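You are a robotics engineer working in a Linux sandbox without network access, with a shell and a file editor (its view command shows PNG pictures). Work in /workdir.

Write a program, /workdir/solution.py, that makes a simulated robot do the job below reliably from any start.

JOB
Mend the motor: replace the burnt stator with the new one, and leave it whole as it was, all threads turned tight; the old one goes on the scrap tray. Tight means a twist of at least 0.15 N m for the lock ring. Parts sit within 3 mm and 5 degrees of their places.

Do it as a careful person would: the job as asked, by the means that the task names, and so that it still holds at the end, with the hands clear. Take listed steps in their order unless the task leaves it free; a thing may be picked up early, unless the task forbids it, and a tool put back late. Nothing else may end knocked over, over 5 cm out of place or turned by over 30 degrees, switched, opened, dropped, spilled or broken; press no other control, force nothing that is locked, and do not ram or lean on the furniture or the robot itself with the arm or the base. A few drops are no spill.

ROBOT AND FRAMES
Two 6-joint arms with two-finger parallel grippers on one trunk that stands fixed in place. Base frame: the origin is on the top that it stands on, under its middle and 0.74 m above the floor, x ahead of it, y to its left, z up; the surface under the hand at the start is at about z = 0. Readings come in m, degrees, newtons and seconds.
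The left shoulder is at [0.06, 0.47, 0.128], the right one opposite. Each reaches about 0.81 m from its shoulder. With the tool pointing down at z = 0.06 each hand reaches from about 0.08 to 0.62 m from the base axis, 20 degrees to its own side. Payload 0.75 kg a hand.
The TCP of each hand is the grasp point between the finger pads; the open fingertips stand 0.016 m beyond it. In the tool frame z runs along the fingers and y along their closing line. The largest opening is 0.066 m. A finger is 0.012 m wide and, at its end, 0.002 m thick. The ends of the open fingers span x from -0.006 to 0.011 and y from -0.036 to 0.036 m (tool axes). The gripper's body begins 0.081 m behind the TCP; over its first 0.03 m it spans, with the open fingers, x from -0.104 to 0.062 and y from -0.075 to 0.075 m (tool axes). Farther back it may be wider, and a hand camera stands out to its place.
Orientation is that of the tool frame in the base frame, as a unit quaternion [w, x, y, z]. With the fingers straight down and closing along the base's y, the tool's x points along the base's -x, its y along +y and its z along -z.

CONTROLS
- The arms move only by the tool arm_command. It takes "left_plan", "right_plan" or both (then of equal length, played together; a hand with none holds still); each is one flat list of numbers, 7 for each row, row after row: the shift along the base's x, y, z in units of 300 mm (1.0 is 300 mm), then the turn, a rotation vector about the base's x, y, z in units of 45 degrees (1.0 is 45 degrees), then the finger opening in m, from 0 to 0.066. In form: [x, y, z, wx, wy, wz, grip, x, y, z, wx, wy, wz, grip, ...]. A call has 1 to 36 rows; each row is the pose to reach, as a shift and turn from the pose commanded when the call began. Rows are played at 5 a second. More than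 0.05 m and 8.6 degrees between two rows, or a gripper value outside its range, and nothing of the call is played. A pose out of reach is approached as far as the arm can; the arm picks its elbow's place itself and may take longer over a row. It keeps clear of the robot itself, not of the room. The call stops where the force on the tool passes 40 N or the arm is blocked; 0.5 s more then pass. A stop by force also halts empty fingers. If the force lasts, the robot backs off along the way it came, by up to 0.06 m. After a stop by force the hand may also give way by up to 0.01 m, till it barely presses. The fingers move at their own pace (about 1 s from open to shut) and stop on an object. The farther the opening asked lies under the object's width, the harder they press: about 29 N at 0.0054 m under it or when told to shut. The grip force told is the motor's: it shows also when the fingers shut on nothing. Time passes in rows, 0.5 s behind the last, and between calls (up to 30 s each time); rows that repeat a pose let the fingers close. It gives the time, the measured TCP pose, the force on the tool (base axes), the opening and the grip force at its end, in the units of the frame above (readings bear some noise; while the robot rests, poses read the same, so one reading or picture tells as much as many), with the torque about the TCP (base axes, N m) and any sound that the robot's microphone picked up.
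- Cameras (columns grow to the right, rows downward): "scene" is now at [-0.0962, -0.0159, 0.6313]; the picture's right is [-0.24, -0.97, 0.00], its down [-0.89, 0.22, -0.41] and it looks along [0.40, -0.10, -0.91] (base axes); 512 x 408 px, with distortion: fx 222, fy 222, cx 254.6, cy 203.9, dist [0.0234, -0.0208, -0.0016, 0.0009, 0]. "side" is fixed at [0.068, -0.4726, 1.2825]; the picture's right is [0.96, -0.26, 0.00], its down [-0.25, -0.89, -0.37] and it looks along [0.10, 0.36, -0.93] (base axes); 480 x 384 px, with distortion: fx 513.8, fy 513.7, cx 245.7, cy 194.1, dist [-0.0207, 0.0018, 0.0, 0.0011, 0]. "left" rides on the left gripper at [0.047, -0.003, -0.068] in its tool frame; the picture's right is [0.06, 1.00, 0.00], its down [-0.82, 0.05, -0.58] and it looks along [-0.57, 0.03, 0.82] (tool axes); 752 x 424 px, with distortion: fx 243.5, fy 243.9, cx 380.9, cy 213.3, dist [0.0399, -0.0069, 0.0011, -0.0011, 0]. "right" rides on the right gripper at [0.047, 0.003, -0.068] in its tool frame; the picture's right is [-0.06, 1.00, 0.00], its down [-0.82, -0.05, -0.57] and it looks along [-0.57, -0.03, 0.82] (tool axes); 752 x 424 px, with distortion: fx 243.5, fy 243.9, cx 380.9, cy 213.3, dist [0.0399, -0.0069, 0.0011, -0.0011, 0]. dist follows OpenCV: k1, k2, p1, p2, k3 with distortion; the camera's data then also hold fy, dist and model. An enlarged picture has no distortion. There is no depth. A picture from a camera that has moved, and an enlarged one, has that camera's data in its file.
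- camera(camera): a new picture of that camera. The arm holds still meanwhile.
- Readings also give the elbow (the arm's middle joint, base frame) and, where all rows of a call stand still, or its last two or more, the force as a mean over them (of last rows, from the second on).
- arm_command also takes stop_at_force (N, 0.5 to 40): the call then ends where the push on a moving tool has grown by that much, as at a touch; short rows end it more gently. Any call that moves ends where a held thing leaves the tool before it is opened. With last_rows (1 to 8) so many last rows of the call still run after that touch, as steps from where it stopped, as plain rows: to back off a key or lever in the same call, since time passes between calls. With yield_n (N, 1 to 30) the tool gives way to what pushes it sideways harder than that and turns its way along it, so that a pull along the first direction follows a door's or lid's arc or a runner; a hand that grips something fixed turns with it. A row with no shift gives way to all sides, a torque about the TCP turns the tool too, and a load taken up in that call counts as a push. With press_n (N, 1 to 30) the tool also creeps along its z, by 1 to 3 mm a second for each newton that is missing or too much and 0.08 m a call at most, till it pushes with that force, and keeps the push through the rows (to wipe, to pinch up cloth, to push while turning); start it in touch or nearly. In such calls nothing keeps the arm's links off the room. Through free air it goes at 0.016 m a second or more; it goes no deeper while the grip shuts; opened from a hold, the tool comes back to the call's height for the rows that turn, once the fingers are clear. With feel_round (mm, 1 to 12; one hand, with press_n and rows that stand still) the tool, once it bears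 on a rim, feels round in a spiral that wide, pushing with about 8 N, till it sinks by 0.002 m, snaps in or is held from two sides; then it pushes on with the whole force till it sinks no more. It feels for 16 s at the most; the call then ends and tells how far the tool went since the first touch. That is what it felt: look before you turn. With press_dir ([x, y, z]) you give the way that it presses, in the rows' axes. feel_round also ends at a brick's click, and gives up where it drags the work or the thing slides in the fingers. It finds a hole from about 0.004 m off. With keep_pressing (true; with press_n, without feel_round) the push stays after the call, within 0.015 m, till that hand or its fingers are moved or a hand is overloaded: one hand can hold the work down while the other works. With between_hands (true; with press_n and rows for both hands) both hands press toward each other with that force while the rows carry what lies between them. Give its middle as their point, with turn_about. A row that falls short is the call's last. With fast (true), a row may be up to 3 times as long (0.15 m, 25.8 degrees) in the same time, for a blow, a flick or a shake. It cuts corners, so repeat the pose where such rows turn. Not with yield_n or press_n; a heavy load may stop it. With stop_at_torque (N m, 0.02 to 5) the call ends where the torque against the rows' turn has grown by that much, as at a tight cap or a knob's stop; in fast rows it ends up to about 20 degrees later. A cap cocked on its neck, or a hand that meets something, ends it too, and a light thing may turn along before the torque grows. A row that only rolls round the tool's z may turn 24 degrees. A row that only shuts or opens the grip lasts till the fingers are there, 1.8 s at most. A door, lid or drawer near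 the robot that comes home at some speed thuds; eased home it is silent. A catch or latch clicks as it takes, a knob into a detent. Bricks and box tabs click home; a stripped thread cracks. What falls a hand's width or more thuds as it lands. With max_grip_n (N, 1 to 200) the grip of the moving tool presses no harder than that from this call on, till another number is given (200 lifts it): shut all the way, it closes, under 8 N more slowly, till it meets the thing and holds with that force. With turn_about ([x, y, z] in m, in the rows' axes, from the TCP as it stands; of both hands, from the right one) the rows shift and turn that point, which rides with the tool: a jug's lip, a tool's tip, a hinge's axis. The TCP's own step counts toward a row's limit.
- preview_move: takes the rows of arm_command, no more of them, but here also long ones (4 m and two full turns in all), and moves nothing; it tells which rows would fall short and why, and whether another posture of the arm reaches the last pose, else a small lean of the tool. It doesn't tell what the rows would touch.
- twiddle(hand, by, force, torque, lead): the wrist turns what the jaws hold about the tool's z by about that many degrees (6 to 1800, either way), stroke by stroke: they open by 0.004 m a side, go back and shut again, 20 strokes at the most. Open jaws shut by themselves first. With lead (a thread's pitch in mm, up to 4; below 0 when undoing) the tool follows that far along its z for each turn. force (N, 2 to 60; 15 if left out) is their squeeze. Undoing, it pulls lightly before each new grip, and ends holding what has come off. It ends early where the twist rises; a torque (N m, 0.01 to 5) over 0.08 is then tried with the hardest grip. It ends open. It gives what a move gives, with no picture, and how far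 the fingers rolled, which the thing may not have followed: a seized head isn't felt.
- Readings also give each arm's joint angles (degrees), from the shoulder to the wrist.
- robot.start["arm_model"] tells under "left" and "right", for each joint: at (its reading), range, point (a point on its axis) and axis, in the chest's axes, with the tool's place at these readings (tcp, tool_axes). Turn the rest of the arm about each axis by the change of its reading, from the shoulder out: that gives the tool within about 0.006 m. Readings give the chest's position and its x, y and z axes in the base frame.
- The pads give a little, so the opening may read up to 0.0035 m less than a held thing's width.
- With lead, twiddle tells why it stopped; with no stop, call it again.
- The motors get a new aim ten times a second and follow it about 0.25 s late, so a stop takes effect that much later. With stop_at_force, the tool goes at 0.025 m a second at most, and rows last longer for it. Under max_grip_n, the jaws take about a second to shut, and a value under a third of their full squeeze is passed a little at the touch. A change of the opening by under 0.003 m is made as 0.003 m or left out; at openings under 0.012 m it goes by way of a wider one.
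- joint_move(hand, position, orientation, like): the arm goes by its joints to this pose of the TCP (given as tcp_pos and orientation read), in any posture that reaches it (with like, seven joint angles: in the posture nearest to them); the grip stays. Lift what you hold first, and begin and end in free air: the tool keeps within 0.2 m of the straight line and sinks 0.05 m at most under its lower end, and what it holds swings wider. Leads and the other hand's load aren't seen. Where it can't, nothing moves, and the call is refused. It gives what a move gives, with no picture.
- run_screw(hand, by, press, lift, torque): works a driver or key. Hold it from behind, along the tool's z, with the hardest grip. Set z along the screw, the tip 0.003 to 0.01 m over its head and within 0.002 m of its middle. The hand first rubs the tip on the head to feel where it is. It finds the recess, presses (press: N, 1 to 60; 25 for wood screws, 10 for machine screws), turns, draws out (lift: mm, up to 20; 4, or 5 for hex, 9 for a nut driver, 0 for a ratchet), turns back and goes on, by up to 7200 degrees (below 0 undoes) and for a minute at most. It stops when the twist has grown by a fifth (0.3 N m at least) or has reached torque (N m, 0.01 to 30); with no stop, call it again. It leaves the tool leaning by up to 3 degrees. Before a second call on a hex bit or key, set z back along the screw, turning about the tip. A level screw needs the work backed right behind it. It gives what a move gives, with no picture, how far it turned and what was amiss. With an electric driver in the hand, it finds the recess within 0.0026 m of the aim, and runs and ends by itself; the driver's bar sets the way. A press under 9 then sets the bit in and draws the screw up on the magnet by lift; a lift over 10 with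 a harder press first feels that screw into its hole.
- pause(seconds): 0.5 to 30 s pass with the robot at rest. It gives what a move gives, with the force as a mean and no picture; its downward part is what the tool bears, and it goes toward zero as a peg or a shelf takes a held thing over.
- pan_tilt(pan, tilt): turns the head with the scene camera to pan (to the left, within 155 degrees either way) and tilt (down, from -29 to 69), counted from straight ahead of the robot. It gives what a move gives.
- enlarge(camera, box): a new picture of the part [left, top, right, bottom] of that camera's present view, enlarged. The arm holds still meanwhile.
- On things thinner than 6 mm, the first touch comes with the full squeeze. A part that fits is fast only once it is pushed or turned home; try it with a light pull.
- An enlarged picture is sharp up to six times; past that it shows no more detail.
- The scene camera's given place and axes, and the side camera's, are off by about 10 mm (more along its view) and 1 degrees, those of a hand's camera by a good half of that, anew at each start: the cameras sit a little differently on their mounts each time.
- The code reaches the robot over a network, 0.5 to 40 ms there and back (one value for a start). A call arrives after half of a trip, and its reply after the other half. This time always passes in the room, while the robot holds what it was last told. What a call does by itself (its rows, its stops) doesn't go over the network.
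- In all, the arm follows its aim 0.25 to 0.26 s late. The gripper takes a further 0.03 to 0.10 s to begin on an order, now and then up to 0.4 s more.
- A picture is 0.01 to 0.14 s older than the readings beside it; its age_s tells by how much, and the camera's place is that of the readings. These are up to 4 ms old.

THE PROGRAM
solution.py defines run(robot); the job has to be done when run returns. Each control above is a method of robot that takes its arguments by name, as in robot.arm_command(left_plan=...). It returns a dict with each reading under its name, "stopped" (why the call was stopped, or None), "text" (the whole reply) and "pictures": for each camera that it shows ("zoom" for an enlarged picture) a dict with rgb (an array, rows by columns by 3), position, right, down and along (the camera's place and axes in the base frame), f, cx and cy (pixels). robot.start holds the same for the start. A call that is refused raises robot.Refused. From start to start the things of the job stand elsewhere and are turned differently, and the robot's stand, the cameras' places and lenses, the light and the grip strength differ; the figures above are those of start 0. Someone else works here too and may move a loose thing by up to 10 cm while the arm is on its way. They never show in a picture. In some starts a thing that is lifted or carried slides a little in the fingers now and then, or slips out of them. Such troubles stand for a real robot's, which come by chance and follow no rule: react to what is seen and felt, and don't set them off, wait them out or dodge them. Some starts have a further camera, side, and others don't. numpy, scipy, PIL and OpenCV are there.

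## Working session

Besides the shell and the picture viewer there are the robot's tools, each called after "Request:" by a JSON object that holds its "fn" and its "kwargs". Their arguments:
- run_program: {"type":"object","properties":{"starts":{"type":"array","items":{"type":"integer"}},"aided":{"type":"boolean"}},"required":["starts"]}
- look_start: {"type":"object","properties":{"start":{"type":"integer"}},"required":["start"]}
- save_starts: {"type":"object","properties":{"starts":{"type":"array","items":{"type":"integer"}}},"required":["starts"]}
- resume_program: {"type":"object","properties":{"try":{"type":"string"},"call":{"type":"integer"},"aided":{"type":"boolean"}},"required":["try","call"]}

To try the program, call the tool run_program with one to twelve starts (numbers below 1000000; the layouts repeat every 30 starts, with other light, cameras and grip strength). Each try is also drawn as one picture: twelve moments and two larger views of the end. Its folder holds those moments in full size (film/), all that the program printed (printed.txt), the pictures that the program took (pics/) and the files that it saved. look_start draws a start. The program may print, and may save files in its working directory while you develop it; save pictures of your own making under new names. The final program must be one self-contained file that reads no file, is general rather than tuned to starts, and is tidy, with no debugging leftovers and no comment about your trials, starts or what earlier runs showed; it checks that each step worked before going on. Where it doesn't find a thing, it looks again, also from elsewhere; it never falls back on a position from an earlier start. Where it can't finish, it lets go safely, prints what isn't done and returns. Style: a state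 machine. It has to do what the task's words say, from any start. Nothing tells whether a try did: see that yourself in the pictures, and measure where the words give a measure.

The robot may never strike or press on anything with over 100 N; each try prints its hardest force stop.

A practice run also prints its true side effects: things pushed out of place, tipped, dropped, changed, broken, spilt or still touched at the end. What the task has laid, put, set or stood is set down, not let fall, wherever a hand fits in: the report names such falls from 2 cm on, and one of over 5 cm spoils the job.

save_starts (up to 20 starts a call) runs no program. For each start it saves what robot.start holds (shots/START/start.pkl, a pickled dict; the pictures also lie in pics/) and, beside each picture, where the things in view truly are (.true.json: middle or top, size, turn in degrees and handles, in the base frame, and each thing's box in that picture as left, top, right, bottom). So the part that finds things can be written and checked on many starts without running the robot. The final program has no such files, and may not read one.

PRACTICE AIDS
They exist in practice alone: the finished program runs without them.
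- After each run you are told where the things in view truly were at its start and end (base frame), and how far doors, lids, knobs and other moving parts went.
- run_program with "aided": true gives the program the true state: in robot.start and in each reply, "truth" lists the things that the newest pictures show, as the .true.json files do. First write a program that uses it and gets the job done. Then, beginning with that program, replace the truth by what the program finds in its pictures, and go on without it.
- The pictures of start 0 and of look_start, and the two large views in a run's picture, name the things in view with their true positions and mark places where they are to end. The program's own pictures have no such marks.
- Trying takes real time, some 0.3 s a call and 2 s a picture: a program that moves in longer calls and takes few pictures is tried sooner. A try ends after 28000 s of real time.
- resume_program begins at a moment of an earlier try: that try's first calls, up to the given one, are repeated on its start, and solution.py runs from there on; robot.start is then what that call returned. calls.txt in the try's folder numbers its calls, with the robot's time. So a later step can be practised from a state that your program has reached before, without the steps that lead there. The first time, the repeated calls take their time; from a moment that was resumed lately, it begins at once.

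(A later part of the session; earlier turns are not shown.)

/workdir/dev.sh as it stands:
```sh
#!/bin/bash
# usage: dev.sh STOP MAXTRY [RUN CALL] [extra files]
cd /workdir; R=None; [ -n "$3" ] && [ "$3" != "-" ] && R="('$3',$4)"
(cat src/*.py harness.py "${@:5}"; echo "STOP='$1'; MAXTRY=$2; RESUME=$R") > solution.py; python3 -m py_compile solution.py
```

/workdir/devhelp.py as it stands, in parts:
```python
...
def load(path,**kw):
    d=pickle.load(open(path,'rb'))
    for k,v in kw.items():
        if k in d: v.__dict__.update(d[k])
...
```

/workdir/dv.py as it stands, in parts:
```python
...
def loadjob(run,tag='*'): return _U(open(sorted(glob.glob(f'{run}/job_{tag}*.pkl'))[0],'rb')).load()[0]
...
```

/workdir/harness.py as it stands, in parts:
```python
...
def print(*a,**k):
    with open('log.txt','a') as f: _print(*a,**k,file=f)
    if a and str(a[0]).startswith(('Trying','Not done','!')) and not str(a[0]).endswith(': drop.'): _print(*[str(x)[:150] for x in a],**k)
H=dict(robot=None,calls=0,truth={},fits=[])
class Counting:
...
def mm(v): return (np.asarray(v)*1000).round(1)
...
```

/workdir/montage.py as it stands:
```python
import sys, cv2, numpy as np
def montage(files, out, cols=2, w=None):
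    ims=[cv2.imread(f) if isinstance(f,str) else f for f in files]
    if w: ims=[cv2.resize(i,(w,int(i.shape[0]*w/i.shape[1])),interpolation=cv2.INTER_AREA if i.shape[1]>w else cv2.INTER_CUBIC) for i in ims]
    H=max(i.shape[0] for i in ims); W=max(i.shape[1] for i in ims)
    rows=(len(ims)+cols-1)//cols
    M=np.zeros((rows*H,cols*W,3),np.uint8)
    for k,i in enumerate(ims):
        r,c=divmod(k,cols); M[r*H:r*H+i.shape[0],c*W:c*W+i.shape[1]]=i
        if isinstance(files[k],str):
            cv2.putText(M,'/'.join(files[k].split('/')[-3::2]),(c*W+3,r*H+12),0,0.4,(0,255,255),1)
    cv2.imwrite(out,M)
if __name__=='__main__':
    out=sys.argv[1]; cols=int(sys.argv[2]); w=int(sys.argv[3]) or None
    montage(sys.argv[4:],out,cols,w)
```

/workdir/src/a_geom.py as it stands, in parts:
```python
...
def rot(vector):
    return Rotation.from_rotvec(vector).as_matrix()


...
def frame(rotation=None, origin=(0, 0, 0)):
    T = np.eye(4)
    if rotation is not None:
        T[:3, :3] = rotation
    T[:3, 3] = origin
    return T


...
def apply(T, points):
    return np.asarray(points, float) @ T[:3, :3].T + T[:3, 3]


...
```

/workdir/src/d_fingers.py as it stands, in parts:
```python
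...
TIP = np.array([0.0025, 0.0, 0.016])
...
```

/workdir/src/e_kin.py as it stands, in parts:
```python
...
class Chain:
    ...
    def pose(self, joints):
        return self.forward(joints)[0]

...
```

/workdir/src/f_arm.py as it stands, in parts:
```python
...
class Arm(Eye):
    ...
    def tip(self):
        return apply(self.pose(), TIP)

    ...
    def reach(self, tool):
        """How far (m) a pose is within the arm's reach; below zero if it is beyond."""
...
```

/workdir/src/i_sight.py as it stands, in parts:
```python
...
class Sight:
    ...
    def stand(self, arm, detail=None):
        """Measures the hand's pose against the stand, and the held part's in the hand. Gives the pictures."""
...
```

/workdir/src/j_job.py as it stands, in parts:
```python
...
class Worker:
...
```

```bash
cd /workdir && grep -n "" runs/070_start6011/log.txt | awk -F: '{print}' | sed -n '1,2000p' | grep -n -E "RING_ON|TIGHTEN" | head; L=$(grep -n "RING_ON" runs/070_start6011/log.txt | head -1 | cut -d: -f1); sed -n "$L,+110p" runs/070_start6011/log.txt | cut -c1-230
```

```text
97:97:== RING_ON call 273 t=384.6 real 527s cpu 42s
114:114:== TIGHTEN call 315 t=426.1 real 580s cpu 45s
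155:155:== TIGHTEN call 454 t=639.2 real 847s cpu 120s
165:165:== TIGHTEN call 477 t=688.3 real 897s cpu 129s
175:175:== TIGHTEN call 499 t=733.1 real 942s cpu 135s
180:180:== TIGHTEN call 508 t=752.3 real 955s cpu 135s
189:189:== TIGHTEN call 527 t=786.8 real 994s cpu 141s
197:197:== TIGHTEN call 544 t=819.5 real 1024s cpu 147s
210:210:== TIGHTEN call 579 t=876.7 real 1086s cpu 170s
== RING_ON call 273 t=384.6 real 527s cpu 42s
  [277] fly: miss [ 1.1 -0.2  0. ] l tip=[177.  237.9  53.1] roll=14 lean=[0.  0.2] F=[-0.2  0.3  2.8] w=0.0658
  [279] search: left True 0.81/6 shown 1.00 lock ring [179.  239.6   1.5] yaw -79.4 moved [0.9 1.9 0.8]
  [283] locate: True 0.99/1 shown 1.00 lock ring [178.8 240.1   0.5] yaw -79.4 moved [-0.2  0.5 -1. ]
  [285] grip: 30 tilt 0 w 0.024 hold [-0.5 -0.3 -0.5] l tip=[178.7 240.6   2.5] roll=13 lean=[-0.  0.] F=[0.6 1.  3.9] w=0.0225 part=[178.8 240.1   0.5] lean 0.0 yaw -79.4
  [288] fly: miss [-0.5 -0.7  4.6] l tip=[295.6   3.5 104.6] roll=43 lean=[0.6 0.4] F=[  5.8 -11.7   0.5] w=0.0225 part=[295.9   3.1 102.6] lean 0.7 yaw -49.7
  [290] hold: 0.92 [-0.   0.1 -0.2] [-0.4 -0.2  0. ] l tip=[295.6   3.5 104.6] roll=43 lean=[0.6 0.4] F=[  5.8 -11.7   0.5] w=0.0225 part=[295.8   3.6 103. ] lean 1.8 yaw -49.7
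  [290] stand: 0.93/6 corr [-0.9 -0.3 -0.4] [-0.4  0.2 -0. ] thrust stand [295.5   2.4  -0. ] yaw -49.9
  [294] hold: 0.83 [ 0.1 -0.  -0.3] [ 0.3  0.  -0. ] l tip=[295.9   2.3  99.2] roll=43 lean=[-1.  -0.6] F=[  4.9 -11.    1.5] w=0.0225 part=[296.1   2.3  97.7] lean 0.5 yaw -49.7
  [294] stand: 0.93/6 corr [-0.1 -0.1  0.5] [-0.  -0.1  0. ] thrust stand [295.5   2.4  -0. ] yaw -49.9
  [299] hold: 0.87 [ 0.   0.  -0.2] [ 0.1 -0.   0. ] l tip=[295.4   2.2  95.4] roll=43 lean=[-0.6 -0.8] F=[ 0.9 -1.5  2.1] w=0.0225 part=[295.6   2.2  93.8] lean 0.4 yaw -50.1
  [299] stand: 0.93/6 corr [-0.   0.  -0.3] [ 0.   0.1 -0. ] thrust stand [295.5   2.4  -0. ] yaw -49.9
  [304] enter: True (-1.0,0.7,2.7)1 (-1.3,0.9,0.3)0 (0.0,-0.6,-1.2)2 (-0.1,-0.4,-3.3)2 (-0.3,-0.2,-5.5)1
  [310] feel: True 80.0:5 79.9:8 79.9:6 79.9:6 79.9:8 79.8:10
  [313] release: l tip=[295.5   2.7  83.5] roll=44 lean=[-0.1 -1.3] F=[-1.1  3.3 -3.3] w=0.0225 part=[295.8   2.6  81.9] lean 0.8 yaw -49.9
  [315] stand: 0.93/2 corr [ 0.1  0.  -0.2] [ 0.1 -0.1 -0. ] thrust stand [295.5   2.4  -0. ] yaw -49.9
  [315] locate: True 0.88/1 shown 1.00 lock ring [295.5   2.4  79.8] yaw -49.9 moved [ 0.   0.  -2.2]
== TIGHTEN call 315 t=426.1 real 580s cpu 45s
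  [318] fly: miss [-0.2 -0.9 -2.6] l tip=[295.7   3.3 134.9] roll=73 lean=[ 0.7 -1.1] F=[-3.4  7.2 -3.7] w=0.0655
  [319] stand: 0.94/2 corr [-0.4 -0.3  0.3] [-0.2 -0.1  0.1] thrust stand [295.5   2.4  -0. ] yaw -49.9 <true -1 bel -1>
  [328] stand: 0.86/2 corr [ 0.9 -1.3 -0.1] [ 0.  -0.3 -0.1] thrust stand [295.5   2.4  -0. ] yaw -49.9 <true -1 bel -1>
  [328] locate: True 0.93/1 shown 1.00 lock ring [295.5   2.4  80.4] yaw -49.9 <true -1 bel -1> moved [0.  0.  0.7]
  [333] grip: 137 tilt 0 w 0.024 hold [-0.7 -0.1  1.5] l tip=[295.3   1.6  84.4] roll=150 lean=[-0.1  0.2] F=[ 1.9 -5.5  0.2] w=0.0221 part=[295.5   2.4  80.4] lean 0.0 yaw -49.9
-10:0.07/0.2 -20:0.04/0.5 -30:0.07/1.1 -40:0.05/2.9 -50:0.10/3.5 -60:0.08/3.2 -70:0.09/3.3 -80:0.08/3.1 -90:0.08/2.8 -100:0.08/2.7 -110:0.02/1.9 -120:0.09/1.2 -130:0.05/1.2 -140:0.11/0.9 -150:0.09/1.3 -160:0.06/1.6 -170:0.09/1.9 -
  [359] locate: False 0.42/7 shown 1.00 lock ring [299.1   0.9  87.2] yaw 110.2 <true -1 bel -1> moved [0. 0. 0.]
Trying to turn the lock ring tight: the lock ring isn't seen where it was expected.
== RECOVER call 359 t=474.0 real 634s cpu 46s
  [366] fly: miss [ 2.1 -1.5  0.7] l tip=[293.4   3.9 129. ] roll=0 lean=[-1.1 -5.6] F=[ 2.4 -6.2 -0.1] w=0.066
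  [368] stand: 0.89/2 corr [-0.2  1.8 -0.4] [0.2 0.2 0.1] thrust stand [295.5   2.4  -0. ] yaw -49.9 <true -1 bel -1>
  [368] locate: False 0.38/7 shown 1.00 lock ring [295.5   2.4  77.2] yaw 110.2 <true -1 bel -1> moved [0. 0. 0.]
  [370] fly: miss [-3.   1.6 -3.9] l tip=[283.9  34.9 203.9] roll=-0 lean=[ -0.  -10.2] F=[  3.7 -10.1   2.1] w=0.066
  [375] search: left False 0.32/360 shown 1.00 lock ring [299.1   0.9  87.2] yaw 110.2 <true -1 bel -1> moved [0. 0. 0.]
  [376] fly: miss [ 1.9 -2.  -9.5] l tip=[367.8 472.1 259.5] roll=-1 lean=[ 0.3 -0.8] F=[ 5.8 -0.7  3.1] w=0.066
  [382] search: scene True 0.52/24 shown 1.00 lock ring [354.4   7.   -0.1] yaw 110.5 <true -1 bel -1> moved [ 55.3   6.2 -87.3]
  [384] fly: miss [-2.4 -1.1  1.3] l tip=[335.3  41.9 198.7] roll=-0 lean=[-0.  -9.8] F=[-1.2  0.7 -3. ] w=0.066
  [389] search: left False 0.47/360 shown 1.00 lock ring [354.4   7.   -0.1] yaw 110.5 <true -1 bel -1> moved [0. 0. 0.]
  [391] fly: miss [-1.3  1.3 -5.5] l tip=[371.  468.8 255.5] roll=0 lean=[ 0.  -0.7] F=[ 4.9 -0.5  3.4] w=0.066
  [397] search: scene True 0.40/24 shown 1.00 lock ring [354.   6.  -0.] yaw 110.6 <true -1 bel -1> moved [-0.4 -1.1  0.1]
  [399] fly: miss [-0.6 -0.4  1.3] l tip=[333.2  40.2 198.7] roll=0 lean=[ 0.  -9.8] F=[-5.2  7.  -4. ] w=0.066
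  [404] search: left False 0.47/360 shown 1.00 lock ring [354.   6.  -0.] yaw 110.6 <true -1 bel -1> moved [0. 0. 0.]
  [406] fly: miss [-1.1  2.2 -6.2] l tip=[370.8 468.  256.2] roll=0 lean=[ 0.3 -0.8] F=[ 5.3 -0.7  3. ] w=0.066
  [412] search: scene False 0.54/24 shown 1.00 lock ring [354.   6.  -0.] yaw 110.6 <true -1 bel -1> moved [0. 0. 0.]
  [414] fly: miss [-1.4  0.4  3.6] r tip=[311.5 -35.1 196.4] roll=0 lean=[ 0.3 -9.6] F=[4.1 8.9 1.4] w=0.0446
  [419] search: right False 0.38/360 shown 1.00 lock ring [354.   6.  -0.] yaw 110.6 <true -1 bel -1> moved [0. 0. 0.]
  [420] fly: miss [ 1.3  0.1 -1.2] r tip=[221.2 -39.3 201.2] roll=10 lean=[-0.1 -0.1] F=[2.4 6.1 0.3] w=0.0446
  [425] search: right False 0.47/360 shown 0.64 lock ring [354.   6.  -0.] yaw 110.6 <true -1 bel -1> moved [0. 0. 0.]
  [427] fly: miss [ 1.6 -0.8 -5.7] r tip=[ 368.5 -469.1  255.7] roll=-0 lean=[-0.4 -0.6] F=[5.8 0.9 3.6] w=0.0446
  [429] fly: miss [ 1.1  0.3 -0.3] l tip=[300.6 227.9 200.3] roll=-0 lean=[-0.1  0.2] F=[-1.2 -1.1  2.5] w=0.066
  [431] search: left False 0.34/90 shown 0.74 lock ring [354.   6.  -0.] yaw 110.6 <true -1 bel -1> moved [0. 0. 0.]
  [433] fly: miss [-1.6  4.3 -1.9] l tip=[371.3 465.9 251.9] roll=1 lean=[-0.2 -0.5] F=[ 5.4 -0.7  2.6] w=0.066
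  [435] fly: miss [0.9 0.2 1.4] r tip=[ 300.8 -228.5  198.6] roll=-0 lean=[0.1 0.5] F=[-3.6 -2.5 -0.6] w=0.0446
  [440] search: right False 0.61/276 shown 1.00 lock ring [354.   6.  -0.] yaw 110.6 <true -1 bel -1> moved [0. 0. 0.]
  [442] fly: miss [-1.9 -3.8 -1.5] r tip=[ 371.9 -466.1  251.5] roll=-1 lean=[ 0.3 -0.1] F=[2.4 0.4 0.9] w=0.0446
  [444] fly: miss [ 0.4 -0.6  0.7] l tip=[176.9 238.5 199.3] roll=-9 lean=[-0.2  0.1] F=[-1.2  0.2  3.7] w=0.066
  [446] search: left False 0.65/90 shown 1.00 lock ring [354.   6.  -0.] yaw 110.6 <true -1 bel -1> moved [0. 0. 0.]
  [448] fly: miss [-1.1  3.6  2.8] l tip=[370.8 466.6 247.2] roll=1 lean=[0.5 0.3] F=[-4.8  0.7 -3.5] w=0.066
  [450] fly: miss [ 0.4 -0.3  1.1] r tip=[ 177.  -237.7  198.9] roll=9 lean=[0.1 0. ] F=[-1.4 -0.6  1.6] w=0.0446
  [454] search: right True 0.96/186 shown 0.62 lock ring [ 277.5 -323.4   10. ] yaw -51.1 <true -1 bel -1> moved [ -76.5 -329.4   10. ]
== TIGHTEN call 454 t=639.2 real 847s cpu 120s
  [457] fly: miss [ 0.9 -3.8  2. ] r tip=[ 369.2 -466.   248. ] roll=-1 lean=[-0.1  0.1] F=[-4.2  0.5 -3.2] w=0.0446
  [460] fly: miss [   3.  -148.7  -22.7] l tip=[ 262.  -184.8   75.3] roll=-66 lean=[ 32.1 -11.1] F=[0.2 0.9 2.5] w=0.066
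  [462] locate: False 0.14/7 shown 0.50 lock ring [ 277.5 -323.4   10. ] yaw -51.1 <true -1 bel -1> moved [0. 0. 0.]
  [465] search: left False 0.32/180 shown 1.00 lock ring [ 277.5 -323.4   10. ] yaw -51.1 <true -1 bel -1> moved [0. 0. 0.]
Trying to turn the lock ring tight: the lock ring isn't seen where it was expected.
== RECOVER call 465 t=664.5 real 874s cpu 125s
  [472] fly: miss [ -4.7   1.3 -24.6] l tip=[374.4 468.8 274.6] roll=2 lean=[ 3.3 -0.1] F=[ 5.3 -1.3  2.7] w=0.066
  [474] fly: miss [-0.6  0.8  0.6] r tip=[ 278.1 -324.2  199.4] roll=0 lean=[-0.3  0.3] F=[-0.4 -0.6  3.6] w=0.0446
  [477] search: right True 0.93/96 shown 0.62 lock ring [ 226.7 -260.1   -2.3] yaw -50.9 <true -1 bel -1> moved [-50.8  63.3 -12.3]
== TIGHTEN call 477 t=688.3 real 897s cpu 129s
  [480] fly: miss [-2.1 -1.3  1.2] r tip=[ 372.2 -468.5  248.8] roll=-0 lean=[ 0.3 -0. ] F=[-4.1  2.2 -3. ] w=0.0446
  [483] fly: miss [ -18.5 -106.1   20.2] l tip=[ 234.5 -162.7   21. ] roll=-68 lean=[ 20.9 -11.7] F=[0.1 1.1 1.8] w=0.066
  [485] locate: False 0.33/7 shown 0.62 lock ring [ 226.7 -260.1   -2.3] yaw -50.9 <true -1 bel -1> moved [0. 0. 0.]
  [488] search: left False 0.73/180 shown 0.84 lock ring [ 226.7 -260.1   -2.3] yaw -50.9 <true -1 bel -1> moved [0. 0. 0.]
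Trying to turn the lock ring tight: the lock ring isn't seen where it was expected.
== RECOVER call 488 t=709.2 real 921s cpu 133s
  [495] fly: miss [ -6.6   3.3 -21.9] l tip=[376.4 466.9 271.9] roll=2 lean=[2.4 0.2] F=[ 5.5 -0.7  3.5] w=0.066
  [497] fly: miss [ 0.4 -0.   1.5] r tip=[ 226.3 -260.1  198.5] roll=-0 lean=[-0.   0.1] F=[ 1.3 -0.5  1.8] w=0.0446
  [499] search: right True 0.95/6 shown 0.61 lock ring [ 225.4 -257.5   -0.9] yaw -51.0 <true -1 bel -1> moved [-1.3  2.6  1.3]
== TIGHTEN call 499 t=733.1 real 942s cpu 135s
  [502] fly: miss [ 1.3 -1.5  1.7] r tip=[ 368.8 -468.4  248.3] roll=-0 lean=[0.1 0.3] F=[-4.4  0.2 -2.1] w=0.0446
      [504] left hand out of reach, approached as far as the arm can: row 6 (row 6: the arm would meet the robot's body; short by 0.014 m and 0.0 degrees) None
Trying to turn the lock ring tight: the left arm was stopped: the pose is out of its reach.
== RECOVER call 504 t=747.6 real 952s cpu 135s
== TIGHTEN call 508 t=752.3 real 955s cpu 135s
  [511] fly: miss [ -49.  -138.   -13.5] l tip=[ 252.7 -137.1   50.4] roll=110 lean=[-19.5   2. ] F=[-2.5 12.6 -0.8] w=0.066
  [513] locate: False 0.00/7 shown 0.00 lock ring [ 225.4 -257.5   -0.9] yaw -51.0 <true -1 bel -1> moved [0. 0. 0.]
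  [516] search: left False 0.60/180 shown 1.00 lock ring [ 225.4 -257.5   -0.9] yaw -51.0 <true -1 bel -1> moved [0. 0. 0.]
Trying to turn the lock ring tight: the lock ring isn't seen where it was expected.
== RECOVER call 516 t=759.8 real 973s cpu 140s
  [523] fly: miss [ -4.6   4.3 -19.2] l tip=[374.3 465.8 269.2] roll=0 lean=[-1.9  1.8] F=[5.5 0.3 2.5] w=0.066
  [525] fly: miss [-0.4  0.4  1. ] r tip=[ 225.8 -257.9  199. ] roll=0 lean=[-0.1 -0.4] F=[ 0.5 -0.6  2.5] w=0.0446
  [527] search: right True 0.95/6 shown 0.78 lock ring [ 225.6 -257.7   -0.7] yaw -51.0 <true -1 bel -1> moved [ 0.2 -0.2  0.3]
== TIGHTEN call 527 t=786.8 real 994s cpu 141s
  [530] fly: miss [ 0.3 -3.2  2.5] r tip=[ 369.8 -466.7  247.5] roll=-1 lean=[0.  0.3] F=[-4.7 -0.3 -3.1] w=0.0446
  [533] fly: miss [ -18.6 -103.6   17.9] l tip=[ 233.7 -162.5   25.1] roll=-67 lean=[ 20.8 -12.2] F=[ 0.9 -1.3  2.7] w=0.066
  [535] locate: False 0.32/7 shown 0.62 lock ring [ 225.6 -257.7   -0.7] yaw -51.0 <true -1 bel -1> moved [0. 0. 0.]
  [538] search: left True 0.75/180 shown 0.78 lock ring [ 204.5 -282.1    7.7] yaw -108.5 <true -1 bel -1> moved [-21.  -24.4   8.4]
      [540] left hand out of reach, approached as far as the arm can: row 11 (row 11: the arm would meet the robot's body; short by 0.0 m and 3.0 degrees) None
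Trying to turn the lock ring tight: the left arm was stopped: the pose is out of its reach.
== RECOVER call 540 t=814.9 real 1022s cpu 147s
== TIGHTEN call 544 t=819.5 real 1024s cpu 147s
  [547] fly: miss [-16.7 -92.8  18.3] l tip=[ 213.3 -186.6   34.3] roll=52 lean=[-28.   -9.9] F=[  4.  -16.1  -1.5] w=0.066
  [549] locate: False 0.00/7 shown 1.00 lock ring [ 204.5 -282.1    7.7] yaw -108.5 <true -1 bel -1> moved [0. 0. 0.]
  [552] search: left False 0.58/180 shown 1.00 lock ring [ 204.5 -282.1    7.7] yaw -108.5 <true -1 bel -1> moved [0. 0. 0.]
Trying to turn the lock ring tight: the lock ring isn't seen where it was expected.
== RECOVER call 552 t=826.7 real 1038s cpu 152s
  [559] fly: miss [ -5.6   4.7 -21.3] l tip=[375.3 465.5 271.3] roll=-1 lean=[-1.9 -0.6] F=[ 6.2 -0.8  3.7] w=0.066
  [561] fly: miss [-1.5  0.1  0.5] r tip=[ 230.4 -250.5  199.5] roll=0 lean=[-0.3 -0.1] F=[-1.3 -3.6 -2.8] w=0.0446
  [566] search: right False 0.49/360 shown 0.93 lock ring [ 204.5 -282.1    7.7] yaw -108.5 <true -1 bel -1> moved [0. 0. 0.]
  [568] fly: miss [-0.3 -1.6  0.2] r tip=[ 370.4 -468.2  249.8] roll=-1 lean=[-0.1  0.2] F=[-5.2  0.7 -2.9] w=0.0446
  [574] search: scene True 0.64/24 shown 0.48 lock ring [354.7   4.4  10.9] yaw -107.9 <true -1 bel -1> moved [150.2 286.5   3.2]
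```

```bash
cd /workdir && sed -n 114,124p runs/070_start6011/log.txt | cut -c1-1500 | tail -6; grep -A6 "^== TIGHTEN" runs/070_start60{03,05,07,09,13,15}/log.txt | grep -E "grip:|^runs.*-10:" | cut -c1-900
```

```text
  [333] grip: 137 tilt 0 w 0.024 hold [-0.7 -0.1  1.5] l tip=[295.3   1.6  84.4] roll=150 lean=[-0.1  0.2] F=[ 1.9 -5.5  0.2] w=0.0221 part=[295.5   2.4  80.4] lean 0.0 yaw -49.9
-10:0.07/0.2 -20:0.04/0.5 -30:0.07/1.1 -40:0.05/2.9 -50:0.10/3.5 -60:0.08/3.2 -70:0.09/3.3 -80:0.08/3.1 -90:0.08/2.8 -100:0.08/2.7 -110:0.02/1.9 -120:0.09/1.2 -130:0.05/1.2 -140:0.11/0.9 -150:0.09/1.3 -160:0.06/1.6 -170:0.09/1.9 -180:0.09/3.0 -190:0.05/3.4 -200:0.09/3.9   [355] release: l tip=[299.5   1.4  91.2] roll=-49 lean=[-1.5  3.3] F=[  5.1 -12.3   4.6] w=0.0221 part=[299.1   1.   87.2] lean 3.3 yaw 110.2
  [359] locate: False 0.42/7 shown 1.00 lock ring [299.1   0.9  87.2] yaw 110.2 <true -1 bel -1> moved [0. 0. 0.]
Trying to turn the lock ring tight: the lock ring isn't seen where it was expected.
== RECOVER call 359 t=474.0 real 634s cpu 46s
  [366] fly: miss [ 2.1 -1.5  0.7] l tip=[293.4   3.9 129. ] roll=0 lean=[-1.1 -5.6] F=[ 2.4 -6.2 -0.1] w=0.066
runs/070_start6003/log.txt-  [363] grip: 80 tilt 0 w 0.024 hold [ 0.8  0.1 -0.9] l tip=[206.    1.2  81.5] roll=150 lean=[0.  0.3] F=[ 2.2 -5.1  3.3] w=0.0222 part=[205.7   0.4  79.8] lean 0.0 yaw -3.2
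runs/070_start6003/log.txt--10:0.05/0.8 -20:0.05/0.2 -30:0.08/0.4 -40:0.10/0.3 -50:0.08/0.3 -60:0.05/0.6 -70:0.10/0.7 -80:0.08/0.7 -90:0.10/0.7 -100:0.12/0.8 -110:0.06/0.8 -120:0.16/0.9 -130:0.09/1.0 -140:0.12/0.9 -150:0.12/1.0 -160:0.11/0.8 -170:0.10/0.9 -180:0.08/0.8 -190:0.09/0.8 -200:0.13/0.9 -210:0.16/0.9 -220:0.06/1.0 -230:0.11/0.9 -240:0.09/0.9 -250:0.12/0.9 -260:0.11/0.8 -270:0.08/0.7 -280:0.10/0.8 -290:0.10/0.5 -300:0.11/0.6   [395] release: l tip=[204.8   0.4  81.2] roll=-149 lean=[-1.6 -0.2] F=[ 2.5 -9.9  1.4] w=0.0222 part=[205.4  -0.2  79.6] lean 1.7 yaw 57.0
runs/070_start6005/log.txt-  [337] grip: 161 tilt 0 w 0.024 hold [-0.5 -0.  -0.3] r tip=[190.2 -56.4  82.4] roll=150 lean=[-0.2  0.3] F=[0.3 1.9 3.7] w=0.0227 part=[189.8 -56.8  80.2] lean 0.0 yaw 61.4
runs/070_start6005/log.txt--10:0.08/0.4 -20:0.11/0.5 -30:0.08/0.6 -40:0.09/0.9 -50:0.06/0.8 -60:0.09/1.0 -70:0.08/1.2 -80:0.10/1.3 -90:0.14/1.4 -100:0.11/1.6 -110:0.14/1.6 -120:0.12/1.7 -130:0.13/1.7 -140:0.14/1.7 -150:0.10/1.8 -160:0.15/1.6 -170:0.14/1.6 -180:0.11/1.6 -190:0.12/1.7 -200:0.13/1.5 -210:0.12/1.7 -220:0.09/1.7 -230:0.14/1.6 -240:0.11/1.4 -250:0.16/1.4 -260:0.10/1.3 -270:0.09/1.3 -280:0.09/1.1 -290:0.09/0.9 -300:0.08/0.8   [369] release: r tip=[190.5 -56.6  81.4] roll=-150 lean=[-1.7 -0.3] F=[2.3 4.1 3.2] w=0.0227 part=[190.5 -57.2  79.2] lean 1.6 yaw 121.2
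runs/070_start6007/log.txt-  [337] grip: 68 tilt 0 w 0.024 hold [-1.5  0.5  0.2] l tip=[185.3  32.6  83. ] roll=150 lean=[-0.1  0.6] F=[ 0.8 -2.1  1.8] w=0.022 part=[185.2  34.2  80.3] lean 0.0 yaw 7.7
runs/070_start6007/log.txt--10:0.09/0.2 -20:0.07/0.1 -30:0.07/0.3 -40:0.06/0.7 -50:0.08/0.8 -60:0.08/0.6 -70:0.09/0.8 -80:0.09/1.1 -90:0.11/1.2 -100:0.11/1.3 -110:0.13/1.4 -120:0.13/1.3 -130:0.10/1.4 -140:0.15/1.5 -150:0.04/1.5 -160:0.11/1.7 -170:0.13/1.8 -180:0.10/1.7 -190:0.11/1.7 -200:0.09/1.7 -210:0.04/1.7 -220:0.11/1.8 -230:0.08/1.7 -240:0.11/1.9 -250:0.11/1.8 -260:0.11/1.7 -270:0.12/1.6 -280:0.11/1.4 -290:0.07/1.4 -300:0.11/1.3   [369] release: l tip=[185.4  32.9  82.1] roll=-149 lean=[-1.3  0.1] F=[ 1.1 -6.   0.5] w=0.022 part=[184.   33.6  79.3] lean 1.3 yaw 67.7
runs/070_start6009/log.txt-  [335] grip: 231 tilt 0 w 0.024 hold [ 1.1  0.1 -0. ] r tip=[225.1 -58.1  82.5] roll=150 lean=[-0.3  0.1] F=[2.5 3.4 0.5] w=0.022 part=[226.  -57.5  80. ] lean 0.0 yaw -12.8
runs/070_start6009/log.txt--10:0.06/0.4 -20:0.08/0.3 -30:0.09/0.6 -40:0.06/0.6 -50:0.07/0.6 -60:0.11/0.6 -70:0.05/1.0 -80:0.07/0.8 -90:0.08/1.0 -100:0.09/1.1 -110:0.10/0.9 -120:0.12/1.3 -130:0.07/1.2 -140:0.10/1.3 -150:0.11/1.4 -160:0.09/1.4 -170:0.09/1.4 -180:0.05/1.4 -190:0.10/1.1 -200:0.10/1.5 -210:0.08/1.4 -220:0.09/1.2 -230:0.04/1.0 -240:0.05/1.1 -250:0.10/1.0 -260:0.13/1.1 -270:0.07/0.8 -280:0.11/0.9 -290:0.11/0.6 -300:0.09/0.6   [367] release: r tip=[226.6 -58.8  81.6] roll=-149 lean=[-1.5  0.1] F=[ 2.3  6.5 -0.8] w=0.0223 part=[226.6 -57.7  79.2] lean 1.2 yaw 47.1
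runs/070_start6013/log.txt-  [367] grip: 221 tilt 0 w 0.024 hold [ 1.6 -0.2 -0.5] r tip=[299.  -68.5  82.3] roll=150 lean=[-0.3 -0.4] F=[-2.  -1.4  0.6] w=0.0221 part=[300.3 -67.5  80.3] lean 0.0 yaw -12.0
runs/070_start6013/log.txt--10:0.10/0.1 -20:0.11/0.5 -30:0.15/0.8 -40:0.08/0.9 -50:0.09/0.9 -60:0.11/1.1 -70:0.09/1.3 -80:0.08/1.2 -90:0.11/1.4 -100:0.10/1.5 -110:0.08/1.4 -120:0.09/1.5 -130:0.12/1.5 -140:0.10/1.5 -150:0.15/1.7 -160:0.11/1.5 -170:0.12/1.5 -180:0.10/1.7 -190:0.16/1.3 -200:0.19/1.4 -210:0.12/1.4 -220:0.13/1.4 -230:0.11/1.3 -240:0.16/1.5 -250:0.13/1.2 -260:0.12/1.2 -270:0.15/1.0 -280:0.11/0.8 -290:0.09/0.6 -300:0.10/0.6   [399] release: r tip=[300.7 -69.7  81.3] roll=-148 lean=[-2.4 -0.3] F=[4.3 6.1 2.3] w=0.0221 part=[300.4 -68.1  79.3] lean 2.1 yaw 48.3
runs/070_start6015/log.txt-  [326] grip: 185 tilt 0 w 0.024 hold [-0.2 -0.4  0.8] r tip=[244.  -34.1  83.6] roll=150 lean=[0.4 0.1] F=[ 3.5  6.8 -0.7] w=0.0221 part=[243.6 -33.8  80.3] lean 0.0 yaw 32.0
runs/070_start6015/log.txt--10:0.04/0.4 -20:0.06/0.3 -30:0.10/0.2 -40:0.05/0.3 -50:0.03/0.3 -60:0.04/0.4 -70:0.05/0.4 -80:0.10/0.3 -90:0.05/0.4 -100:0.05/0.5 -110:0.09/0.3 -120:0.12/0.6 -130:0.08/0.5 -140:0.07/0.7 -150:0.09/0.7 -160:0.08/0.6 -170:0.09/0.5 -180:0.07/0.5 -190:0.13/0.7 -200:0.07/0.8 -210:0.10/0.9 -220:0.10/0.7 -230:0.07/0.7 -240:0.05/0.6 -250:0.06/0.5 -260:0.11/0.5 -270:0.08/0.4 -280:0.09/0.2 -290:0.07/0.2 -300:0.10/0.3   [358] release: r tip=[243.9 -33.6  83.2] roll=-149 lean=[-1.1  0. ] F=[4.4 7.6 2.3] w=0.0222 part=[243.4 -33.9  80. ] lean 1.5 yaw 92.5
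```

```bash
cd /workdir && sed -n '330,345p' runs/070_start6011/calls.txt | cut -c1-400; cat src/e_kin.py; cat x_trace.py
```

```text
330 442.6 s arm_command
331 443.7 s arm_command
332 444.8 s arm_command
333 446.1 s arm_command
334 447.0 s arm_command
335 448.0 s arm_command
336 448.9 s arm_command
337 449.8 s arm_command
338 450.7 s arm_command
339 451.6 s arm_command
340 452.6 s arm_command
341 453.5 s arm_command
342 454.4 s arm_command
343 455.3 s arm_command
344 456.2 s arm_command
345 457.1 s arm_command

# ---------------------------------------------------------------- an arm's kinematics

WRIST = np.array([0.0, 0.0, -0.2])
SWING = 76.0    # degrees that the first joint may turn either way before the arm would meet the robot's body
STRETCH = 41.0  # the elbow's least angle, at which the arm is as stretched as it will go


class Chain:
    """The six turning joints of an arm, in the base frame; angles in radians."""

    JOINTS = [0, 1, 3, 4, 5, 6]

    def __init__(self, model, chest):
        def rows(key):
            return np.array(model[key], float)[self.JOINTS]

        self.home, self.range = np.radians(rows("at")), np.radians(rows("range"))
        self.range[0], self.range[2, 0] = np.radians([-SWING, SWING]), np.radians(STRETCH)
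        self.points, self.axes = apply(chest, rows("point")), unit(rows("axis")) @ chest[:3, :3].T
        u, _, vt = np.linalg.svd(np.array(model["tool_axes"], float).T)
        self.tool = chest @ frame(u @ vt, model["tcp"])
        self.shoulder = self.points[1]
        self.length = np.linalg.norm(np.diff(self.points[[1, 2, 4]], axis=0), axis=1).sum()

    def forward(self, joints):
        """The tool's pose, and its shift and turn for a unit turn of each joint."""
        T, points, axes = np.eye(4), np.zeros((6, 3)), np.zeros((6, 3))
        for i, R in enumerate(rot(self.axes * (joints - self.home)[:, None])):
            points[i], axes[i] = apply(T, self.points[i]), T[:3, :3] @ self.axes[i]
            T = T @ frame(R, self.points[i] - R @ self.points[i])
        T = T @ self.tool
        return T, np.vstack([np.cross(axes, T[:3, 3] - points).T, axes.T])

    def pose(self, joints):
        return self.forward(joints)[0]

    def solve(self, target, joints, limits):
        """Joint angles near the given ones, and within limits, that reach a pose or come nearest to it."""
        joints, scale, tried = np.clip(joints, *limits.T), np.array([1, 1, 1, 0.2, 0.2, 0.2]), []
        for _ in range(60):
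            T, J = self.forward(joints)
            miss, J = difference(target, T) * scale, J * scale[:, None]
            tried.append((np.linalg.norm(miss), joints))
            if np.linalg.norm(miss) < 1e-6:
                break
            J = J * np.where(J.T @ miss > 0, joints < limits[:, 1], joints > limits[:, 0])
            step = np.linalg.solve(J.T @ J + (1e-6 + 0.02 * np.linalg.norm(miss) ** 1.5) * np.eye(6), J.T @ miss)
            joints = np.clip(joints + step / max(1, np.abs(step).max() / 0.4), *limits.T)
        return best(tried)[1]
_play2=Arm.play
def play2(a,*x,**k):
    r=_play2(a,*x,**k)
    if H.get('mode')=='feel' and a.held:
        J=a.jacobian(np.zeros(3)); tau=J.T@np.r_[a.force,a.torque]
        print('   T',mm(a.tip()-H['job'].room.stand.place),'F',a.force,'M',a.torque,'lag',np.degrees(a.aim+a.slack*1-a.joints).round(2),'tau',tau.round(2),'lean',round(lean(a.held.pose),1))
    return r
Arm.play=play2
```

```bash
cd /workdir && cat > x_tw.py <<'EOF'
_tw2=Worker.twist
def tw2(s,a,start,angles,l):
    r=_tw2(s,a,start,angles,l)
    print('\n   T',mm(a.tip()-H['job'].room.stand.place),'aim',mm(apply(a.pose(a.aim),TIP)-H['job'].room.stand.place),'F',a.force,'M',a.torque,'q',np.degrees(a.joints).round(1),'lag',np.degrees(a.aim-a.joints).round(2),'slack',np.degrees(a.slack).round(2),'ring',H['truth'].get('lock ring',{}).get('centre'))
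    return r
Worker.twist=tw2
EOF
./dev.sh END 1 070_start6011 315 x_tw.py; python3 - <<'EOF'
from dv import *
job=loadjob('runs/070_start6011','315_TIGHTEN')
a=job.left
print(np.degrees(a.joints), np.degrees(a.offsets), np.degrees(a.chain.range))
print(a.reach(a.pose()))
EOF
```

```text
[66.0263 36.9277 56.1162 -4.0115 85.5057 47.7963] [-1.372  -0.2261  0.0597  3.0263  0.6339 -2.7639] [[ -76.   76.]
 [-104.   70.]
 [  41.  178.]
 [-175.  175.]
 [-105.  126.]
 [-175.  175.]]
0.025015284157821616
```

Request:
{"fn": "resume_program", "kwargs": {"try": "070_start6011", "call": 315, "aided": true}}

```text
start 6011: the program ran to its end; ended at 802 s after 346 calls; force stops 0; side effects: none; picture: runs/071_start6011/film.png
truly, at the start (base frame, m): thrust stand middle [0.285, -0.005, 0.043], turned -140.0 degrees; new stator middle [0.352, 0.252, 0.012], turned -65.0 degrees; lock ring middle [0.285, -0.005, 0.08], turned -140.0 degrees; propeller rotor middle [0.285, -0.005, 0.087], turned -140.0 degrees; wire guard middle [0.285, -0.005, 0.085], turned -140.0 degrees; scrap tray top [0.278, -0.267, 0.004], turned -51.0 degrees; spares tray middle [0.352, 0.252, 0.007], turned -65.0 degrees; scrap tray middle [0.278, -0.267, 0.014], turned -51.0 degrees; motor leaflet middle [0.554, -0.074, 0.133], turned -89.0 degrees
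truly, at the end (base frame, m): thrust stand middle [0.285, -0.005, 0.043], turned -140.0 degrees; new stator middle [0.285, -0.005, 0.069], turned -111.0 degrees; lock ring middle [0.285, -0.005, 0.08], turned -14.0 degrees; propeller rotor middle [0.285, -0.005, 0.087], turned -142.0 degrees; wire guard middle [0.285, -0.005, 0.085], turned -140.0 degrees; burnt stator middle [0.283, -0.268, 0.012], turned 180.0 degrees; scrap tray top [0.278, -0.267, 0.004], turned -51.0 degrees; spares tray middle [0.352, 0.252, 0.007], turned -65.0 degrees; scrap tray middle [0.278, -0.267, 0.014], turned -51.0 degrees
!== END call 661 t=802.1 real 418s cpu 12s
```

```bash
cd /workdir && sed -n 1,50p runs/071_start6011/log.txt | cut -c1-260
```

```text
== TIGHTEN call 315 t=None real 0s cpu 1s
  [318] fly: miss [ 1.  -0.8 -1.3] l tip=[294.5   3.1 133.6] roll=73 lean=[ 0.7 -0.8] F=[-1.9  3.5 -1.8] w=0.0655
  [319] stand: 0.94/2 corr [-0.3 -0.3  0.5] [-0.2 -0.2  0.1] thrust stand [295.5   2.4  -0. ] yaw -49.9 <true -1 bel -1>
  [328] stand: 0.88/2 corr [ 1.  -1.  -0.4] [ 0.  -0.2 -0.1] thrust stand [295.5   2.4  -0. ] yaw -49.9 <true -1 bel -1>
  [328] locate: True 0.93/1 shown 1.00 lock ring [295.5   2.4  80. ] yaw -49.9 <true -1 bel -1> moved [0.  0.  0.2]
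  [334] grip: 137 tilt 0 w 0.024 hold [ 1.  -0.2  1.4] l tip=[295.3   3.3  83.9] roll=150 lean=[0.  0.2] F=[-0.6  0.1  1.8] w=0.0221 part=[295.5   2.4  80. ] lean 0.0 yaw -49.9
-10:0.07/1.0 
   T [ 0.5  0.1 84.8] aim [ 0.   1.  82.4] F [-3.5  6.8 -2.1] M [-0.06 -0.1   0.07] q [ 65.4  36.4  60.4  -2.4  82.6 144. ] lag [ 0.11  0.13  0.24 -0.27 -0.06 -0.17] slack [-0.24  0.4  -0.37  0.13  0.07 -0.16] ring [0.285, -0.005, 0.084]
-20:0.05/0.6 
   T [ 0.2  0.3 85.7] aim [ 0.2  1.  82.3] F [-3.6  7.3 -1.3] M [-0.02 -0.05  0.05] q [ 65.2  36.4  60.2  -2.1  82.8 133.8] lag [ 0.2   0.24  0.22 -0.56 -0.16 -0.03] slack [-0.24  0.47 -0.37  0.13  0.09 -0.16] ring [0.285, -0.005, 0.085]
-30:0.04/0.9 
   T [ 0.4  0.1 88. ] aim [ 0.4  0.9 82.3] F [-4.1  9.1 -2.6] M [-0.01 -0.11  0.04] q [ 65.1  36.4  59.8  -1.8  83.1 123.8] lag [ 0.3   0.38  0.41 -0.84 -0.37 -0.06] slack [-0.24  0.47 -0.37  0.13  0.09 -0.16] ring [0.285, -0.005, 0.088]
-40:0.01/1.2 
   T [ 0.7 -0.3 89.1] aim [ 0.5  0.8 82.3] F [-1.1  4.1 -0.5] M [0.09 0.02 0.01] q [ 64.9  36.8  58.9  -1.4  83.8 113.4] lag [ 0.47  0.16  0.99 -1.24 -0.89  0.27] slack [-0.24  0.47 -0.37  0.13  0.09 -0.16] ring [0.285, -0.006, 0.089]
-50:0.06/0.5 
   T [ 0.7  0.3 88.7] aim [ 0.7  0.7 82.3] F [-5.2  9.5 -1.9] M [-0.08 -0.04  0.06] q [ 64.8  37.   58.6  -1.4  84.2 103.7] lag [ 0.49  0.11  1.02 -1.25 -1.08 -0.02] slack [-0.24  0.47 -0.37  0.13  0.09 -0.16] ring [0.285, -0.005, 0.088]
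-60:-0.01/0.8 
   T [ 0.4 -0.1 89.8] aim [ 0.8  0.6 82.2] F [-2.7  4.2 -0.4] M [ 0.09  0.   -0.01] q [64.7 37.5 57.7 -1.  85.  93.1] lag [ 0.61 -0.13  1.64 -1.65 -1.74  0.55] slack [-0.24  0.47 -0.37  0.13  0.09 -0.16] ring [0.284, -0.005, 0.089]
-70:0.09/1.2 
   T [ 0.7 -0.6 89.8] aim [ 0.9  0.5 82.2] F [-5.2  7.8 -2.3] M [ 0.06 -0.01  0.09] q [64.6 38.2 56.3 -0.7 86.1 83.1] lag [ 0.73 -0.72  2.69 -1.96 -2.68  0.56] slack [-0.24  0.47 -0.37  0.13  0.09 -0.16] ring [0.284, -0.005, 0.089]
-80:0.07/0.7 
   T [ 0.8 -0.3 89.6] aim [ 0.9  0.3 82.2] F [-5.3 10.1 -0.9] M [-0.04 -0.03  0.07] q [64.6 38.4 56.  -0.7 86.4 73.3] lag [ 0.76 -0.75  2.7  -1.95 -2.79  0.36] slack [-0.24  0.47 -0.37  0.13  0.09 -0.16] ring [0.284, -0.005, 0.089]
-90:0.07/1.1 
   T [ 1.1 -0.9 89.6] aim [ 1.   0.1 82.1] F [-4.3  9.7 -1.6] M [-0.06  0.03  0.07] q [64.6 39.3 54.5 -0.7 87.6 63.3] lag [ 0.78 -1.44  3.93 -1.99 -3.85  0.41] slack [-0.24  0.47 -0.37  0.13  0.09 -0.16] ring [0.285, -0.005, 0.089]
-100:0.06/1.0 
   T [ 1.5 -1.  89.4] aim [ 1.  -0.  82.1] F [-5.7 10.7 -2.1] M [-0.08 -0.04  0.06] q [64.6 39.8 53.6 -0.7 88.3 53.2] lag [ 0.82 -1.8   4.54 -1.99 -4.42  0.56] slack [ 0.1   0.47 -0.37  0.13  0.09 -0.16] ring [0.285, -0.005, 0.089]
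-110:0.11/0.5 
   T [ 1.7 -0.3 89.9] aim [ 1.  -0.2 82.1] F [-4.1  9.3 -1.7] M [-0.08  0.    0.11] q [64.6 40.3 52.7 -0.8 89.3 43.4] lag [ 0.85 -2.15  5.25 -1.92 -5.28  0.42] slack [ 0.12  0.47 -0.37  0.13  0.09 -0.16] ring [0.286, -0.004, 0.09]
-120:0.04/0.7 
   T [ 1.3 -1.1 89.9] aim [ 0.9 -0.4 82.1] F [-4.3  8.2 -2.3] M [-0.08  0.    0.04] q [64.8 40.5 52.2 -1.  89.5 33.6] lag [ 0.72 -2.29  5.51 -1.76 -5.41  0.29] slack [ 0.14  0.47 -0.37  0.13  0.09 -0.16] ring [0.285, -0.004, 0.09]
-130:0.03/0.8 
   T [ 1.6 -1.1 90.1] aim [ 0.8 -0.5 82. ] F [-4.8  9.6 -1.8] M [-0.07 -0.02  0.03] q [64.9 41.  51.3 -1.2 90.3 23.6] lag [ 0.7  -2.69  6.27 -1.61 -6.13  0.35] slack [ 0.16  0.47 -0.37  0.13  0.09 -0.16] ring [0.286, -0.004, 0.09]
-140:0.05/0.7 
   T [ 1.2 -1.5 89.7] aim [ 0.7 -0.7 82. ] F [-3.4  7.  -0.7] M [0.09 0.03 0.05] q [65.1 41.6 50.4 -1.4 91.1 13.8] lag [ 0.59 -3.2   7.12 -1.44 -6.88  0.23] slack [ 0.17  0.47 -0.37  0.13  0.09 -0.16] ring [0.285, -0.004, 0.09]
-150:0.03/0.9 
   T [ 0.7 -1.8 89.7] aim [ 0.6 -0.8 82. ] F [-4.7 11.1 -2.1] M [-0.1   0.04  0.03] q [65.3 41.7 50.1 -1.7 91.2  3.9] lag [ 0.44 -3.3   7.31 -1.17 -7.04  0.21] slack [ 0.17  0.47 -0.37  0.13  0.09 -0.16] ring [0.285, -0.004, 0.09]
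-160:0.10/1.0 
   T [ 1.1 -1.9 89.9] aim [ 0.5 -0.9 82. ] F [-3.7  7.6 -2.3] M [-0.06  0.03  0.1 ] q [65.4 41.8 50.  -1.9 91.4 -6. ] lag [ 0.42 -3.39  7.51 -1.   -7.18  0.19] slack [ 0.17  0.47 -0.37  0.13  0.09 -0.16] ring [0.286, -0.004, 0.09]
-170:0.06/0.3 
   T [ 0.7 -1.4 90.1] aim [ 0.3 -0.9 81.9] F [ 1.2 -0.3  0.7] M [0.04 0.07 0.06] q [ 65.7  41.8  49.9  -2.4  91.6 -15.7] lag [ 0.23 -3.44  7.64 -0.52 -7.48 -0.03] slack [ 0.17 -0.19  0.28  0.13 -0.04 -0.16] ring [0.285, -0.004, 0.09]
-180:0.08/1.0 
   T [ 1.2 -1.4 90.2] aim [ 0.1 -1.  81.9] F [ 0.  -0.2  0. ] M [-0.05  0.07  0.08] q [ 65.8  41.8  49.9  -2.7  91.6 -25.5] lag [ 0.18 -3.5   7.78 -0.25 -7.55 -0.16] slack [ 0.17 -0.31  0.37  0.13 -0.07 -0.16] ring [0.286, -0.004, 0.09]
-190:0.10/0.8 
   T [ 0.8 -1.2 90.9] aim [-0.  -1.  81.9] F [-0.7  1.4 -0.8] M [-0.12  0.05  0.1 ] q [ 66.   41.8  49.8  -3.1  91.9 -35.4] lag [ 0.03 -3.61  8.08  0.11 -7.93 -0.18] slack [ 0.17 -0.41  0.37  0.13 -0.08 -0.16] ring [0.286, -0.004, 0.091]
-200:0.05/1.1 
   T [-0.1 -2.3 89.2] aim [-0.2 -1.  81.8] F [ 2.5 -6.7  1.7] M [ 0.08 -0.02  0.05] q [ 66.3  41.8  50.1  -3.4  91.5 -45.1] lag [-0.21 -3.73  8.    0.38 -7.67 -0.44] slack [ 0.17 -0.47  0.37  0.13 -0.09 -0.16] ring [0.285, -0.005, 0.089]
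-210:0.06/1.1 
   T [-0.6 -2.2 84.6] aim [-0.4 -0.9 81.8] F [  3.9 -10.5   0.1] M [0.02 0.09 0.06] q [ 66.5  41.8  51.   -3.7  90.7 -54.9] lag [-0.36 -3.86  7.36  0.68 -7.03 -0.56] slack [ 0.17 -0.47  0.37  0.13 -0.09 -0.16] ring [0.285, -0.005, 0.084]
-220:0.08/1.0 
   T [-0.7 -2.  84.6] aim [-0.5 -0.8 81.8] F [ 4.8 -9.7  1.4] M [-0.11  0.02  0.08] q [ 66.6  41.7  51.1  -3.9  90.8 -64.9] lag [-0.42 -3.98  7.55  0.86 -7.26 -0.54] slack [ 0.17 -0.47  0.37  0.13 -0.09 -0.16] ring [0.285, -0.005, 0.084]
```

```bash
cd /workdir && python3 - <<'EOF'
import pickle
p=pickle.load(open('play010.pkl','rb'))
print(type(p),len(p)); print(p[0] if isinstance(p,list) else list(p)[:5])
EOF
sed -n 1,60p t_servo3.py; head -5 runs/071_start6011/calls.txt; ls runs/071_start6011 | head -30
```

```text
<class 'list'> 48
{'h': 'left', 'n': 9, 'before': array([9.51596475e-01, 5.85141407e-01, 6.42283928e-01, 4.04345295e-04,
       1.93707662e+00, 9.43863853e-01]), 'slack': array([0., 0., 0., 0., 0., 0.]), 'goal': array([ 7.23849088e-01, -3.35410646e-01,  1.85757822e+00,  5.28664577e-04,
        1.62026264e+00,  7.22557704e-01]), 'after': array([ 0.71613154, -0.34979034,  1.84461618,  0.00235786,  1.63994492,
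        0.71406851]), 'F': array([ 3.1, -3.5,  2.9]), 't': 2.4}
from dv import *
from scipy.optimize import minimize
G=[]
for run in ('022_start19','022_start2'):
    D=pickle.load(open(f'runs/{run}/servo.pkl','rb'))
    for h in ('left','right'):
        for tag in range(4):
            d=[x for x in D if x['h']==h and x['tag']==tag]
            G.append((np.diff(np.degrees([x['cmd'] for x in d]),axis=0),np.diff(np.degrees([x['q'] for x in d]),axis=0)))
C=np.array([g[0] for g in G]); Q=np.array([g[1] for g in G])
def sim(p,j,sel=slice(None)):
    h,x,cr,clipk,e=p; dc,dq=C[sel,:,j],Q[sel,:,j]; s=np.zeros(len(dc)); E=[]
    for t in range(dc.shape[1]):
        u=s+dc[:,t]; pred=np.sign(u)*np.maximum(abs(u)-h,0); pred=pred+cr*(u-pred); E.append(dq[:,t]-pred)
        s=np.clip(u-dq[:,t],-h*clipk,h*clipk); w=np.clip(abs(dq[:,t])/x,0,1); s=(1-w)*s+w*np.sign(dq[:,t])*h*e
    return np.array(E)[4:]
for j in range(6):
    h0=np.degrees(DEAD_BAND[j])*.42
    print(j,'rms dq',Q[:,:,j].std().round(3),'old',sim([h0,1e9,0,.5/.42,1],j).std().round(3),end=' ')
    r=minimize(lambda p:sim(p,j).std(),[h0,.3,.05,1.2,1],method='Nelder-Mead'); print('fit',r.x.round(2),round(r.fun,3),end=' ')
    r=minimize(lambda p:sim([p[0],p[0]*1.,0,1.2,1],j).std(),[h0],method='Nelder-Mead'); print('simple',r.x.round(2),round(r.fun,3),'by pose',[minimize(lambda p:sim([p[0],p[0],0,1.2,1],j,slice(k,None,4)).std(),[h0],method='Nelder-Mead').x[0].round(2) for k in range(4)])
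1 4.3 s arm_command
2 6.8 s arm_command
3 6.8 s camera
4 6.8 s enlarge
5 11.7 s arm_command
calls.txt
film
film.png
job_537_ROTOR_ON.pkl
job_598_GUARD_ON.pkl
job_659_WITHDRAW.pkl
job_661_END.pkl
log.txt
pics
printed.txt
rec.pkl
solution.py
```

```bash
cd /workdir && cat > x_cmd.py <<'EOF'
CMD=[]; CUR={}
def told(r,h):
    w,x,y,z=r[h+'_orientation']; return frame(Rotation.from_quat([x,y,z,w]).as_matrix(),r[h+'_tcp_pos'])
_ga=Counting.__getattr__
def ga(s,name):
    f=_ga(s,name)
    def g(**kw):
        r=f(**kw)
        if name=='arm_command':
            for h in ('left','right'):
                if h+'_plan' in kw:
                    C=CUR.get(h,told(s.start,h)); row=np.array(kw[h+'_plan'][-7:])
                    C=frame(rot(np.radians(45*row[3:6]))@C[:3,:3],C[:3,3]+0.3*row[:3]); CUR[h]=C
                    a=getattr(H['job'],h)
                    CMD.append(dict(h=h,call=H['calls'],C=C,M=told(r,h),q=r[h+'_joint angles'],odd=bool(r['stopped'] or any('reach' in k for k in r)),held=a.held and a.held.name,aim=a.aim.copy(),slack=a.slack.copy(),state=H['job'].state.name))
            if len(CMD)%20==0: pickle.dump(CMD,open('cmd.pkl','wb'))
        return r
    return g
Counting.__getattr__=ga
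EOF
./dev.sh ROTOR_ON 4 - - x_cmd.py
```

```text
(no output)
```

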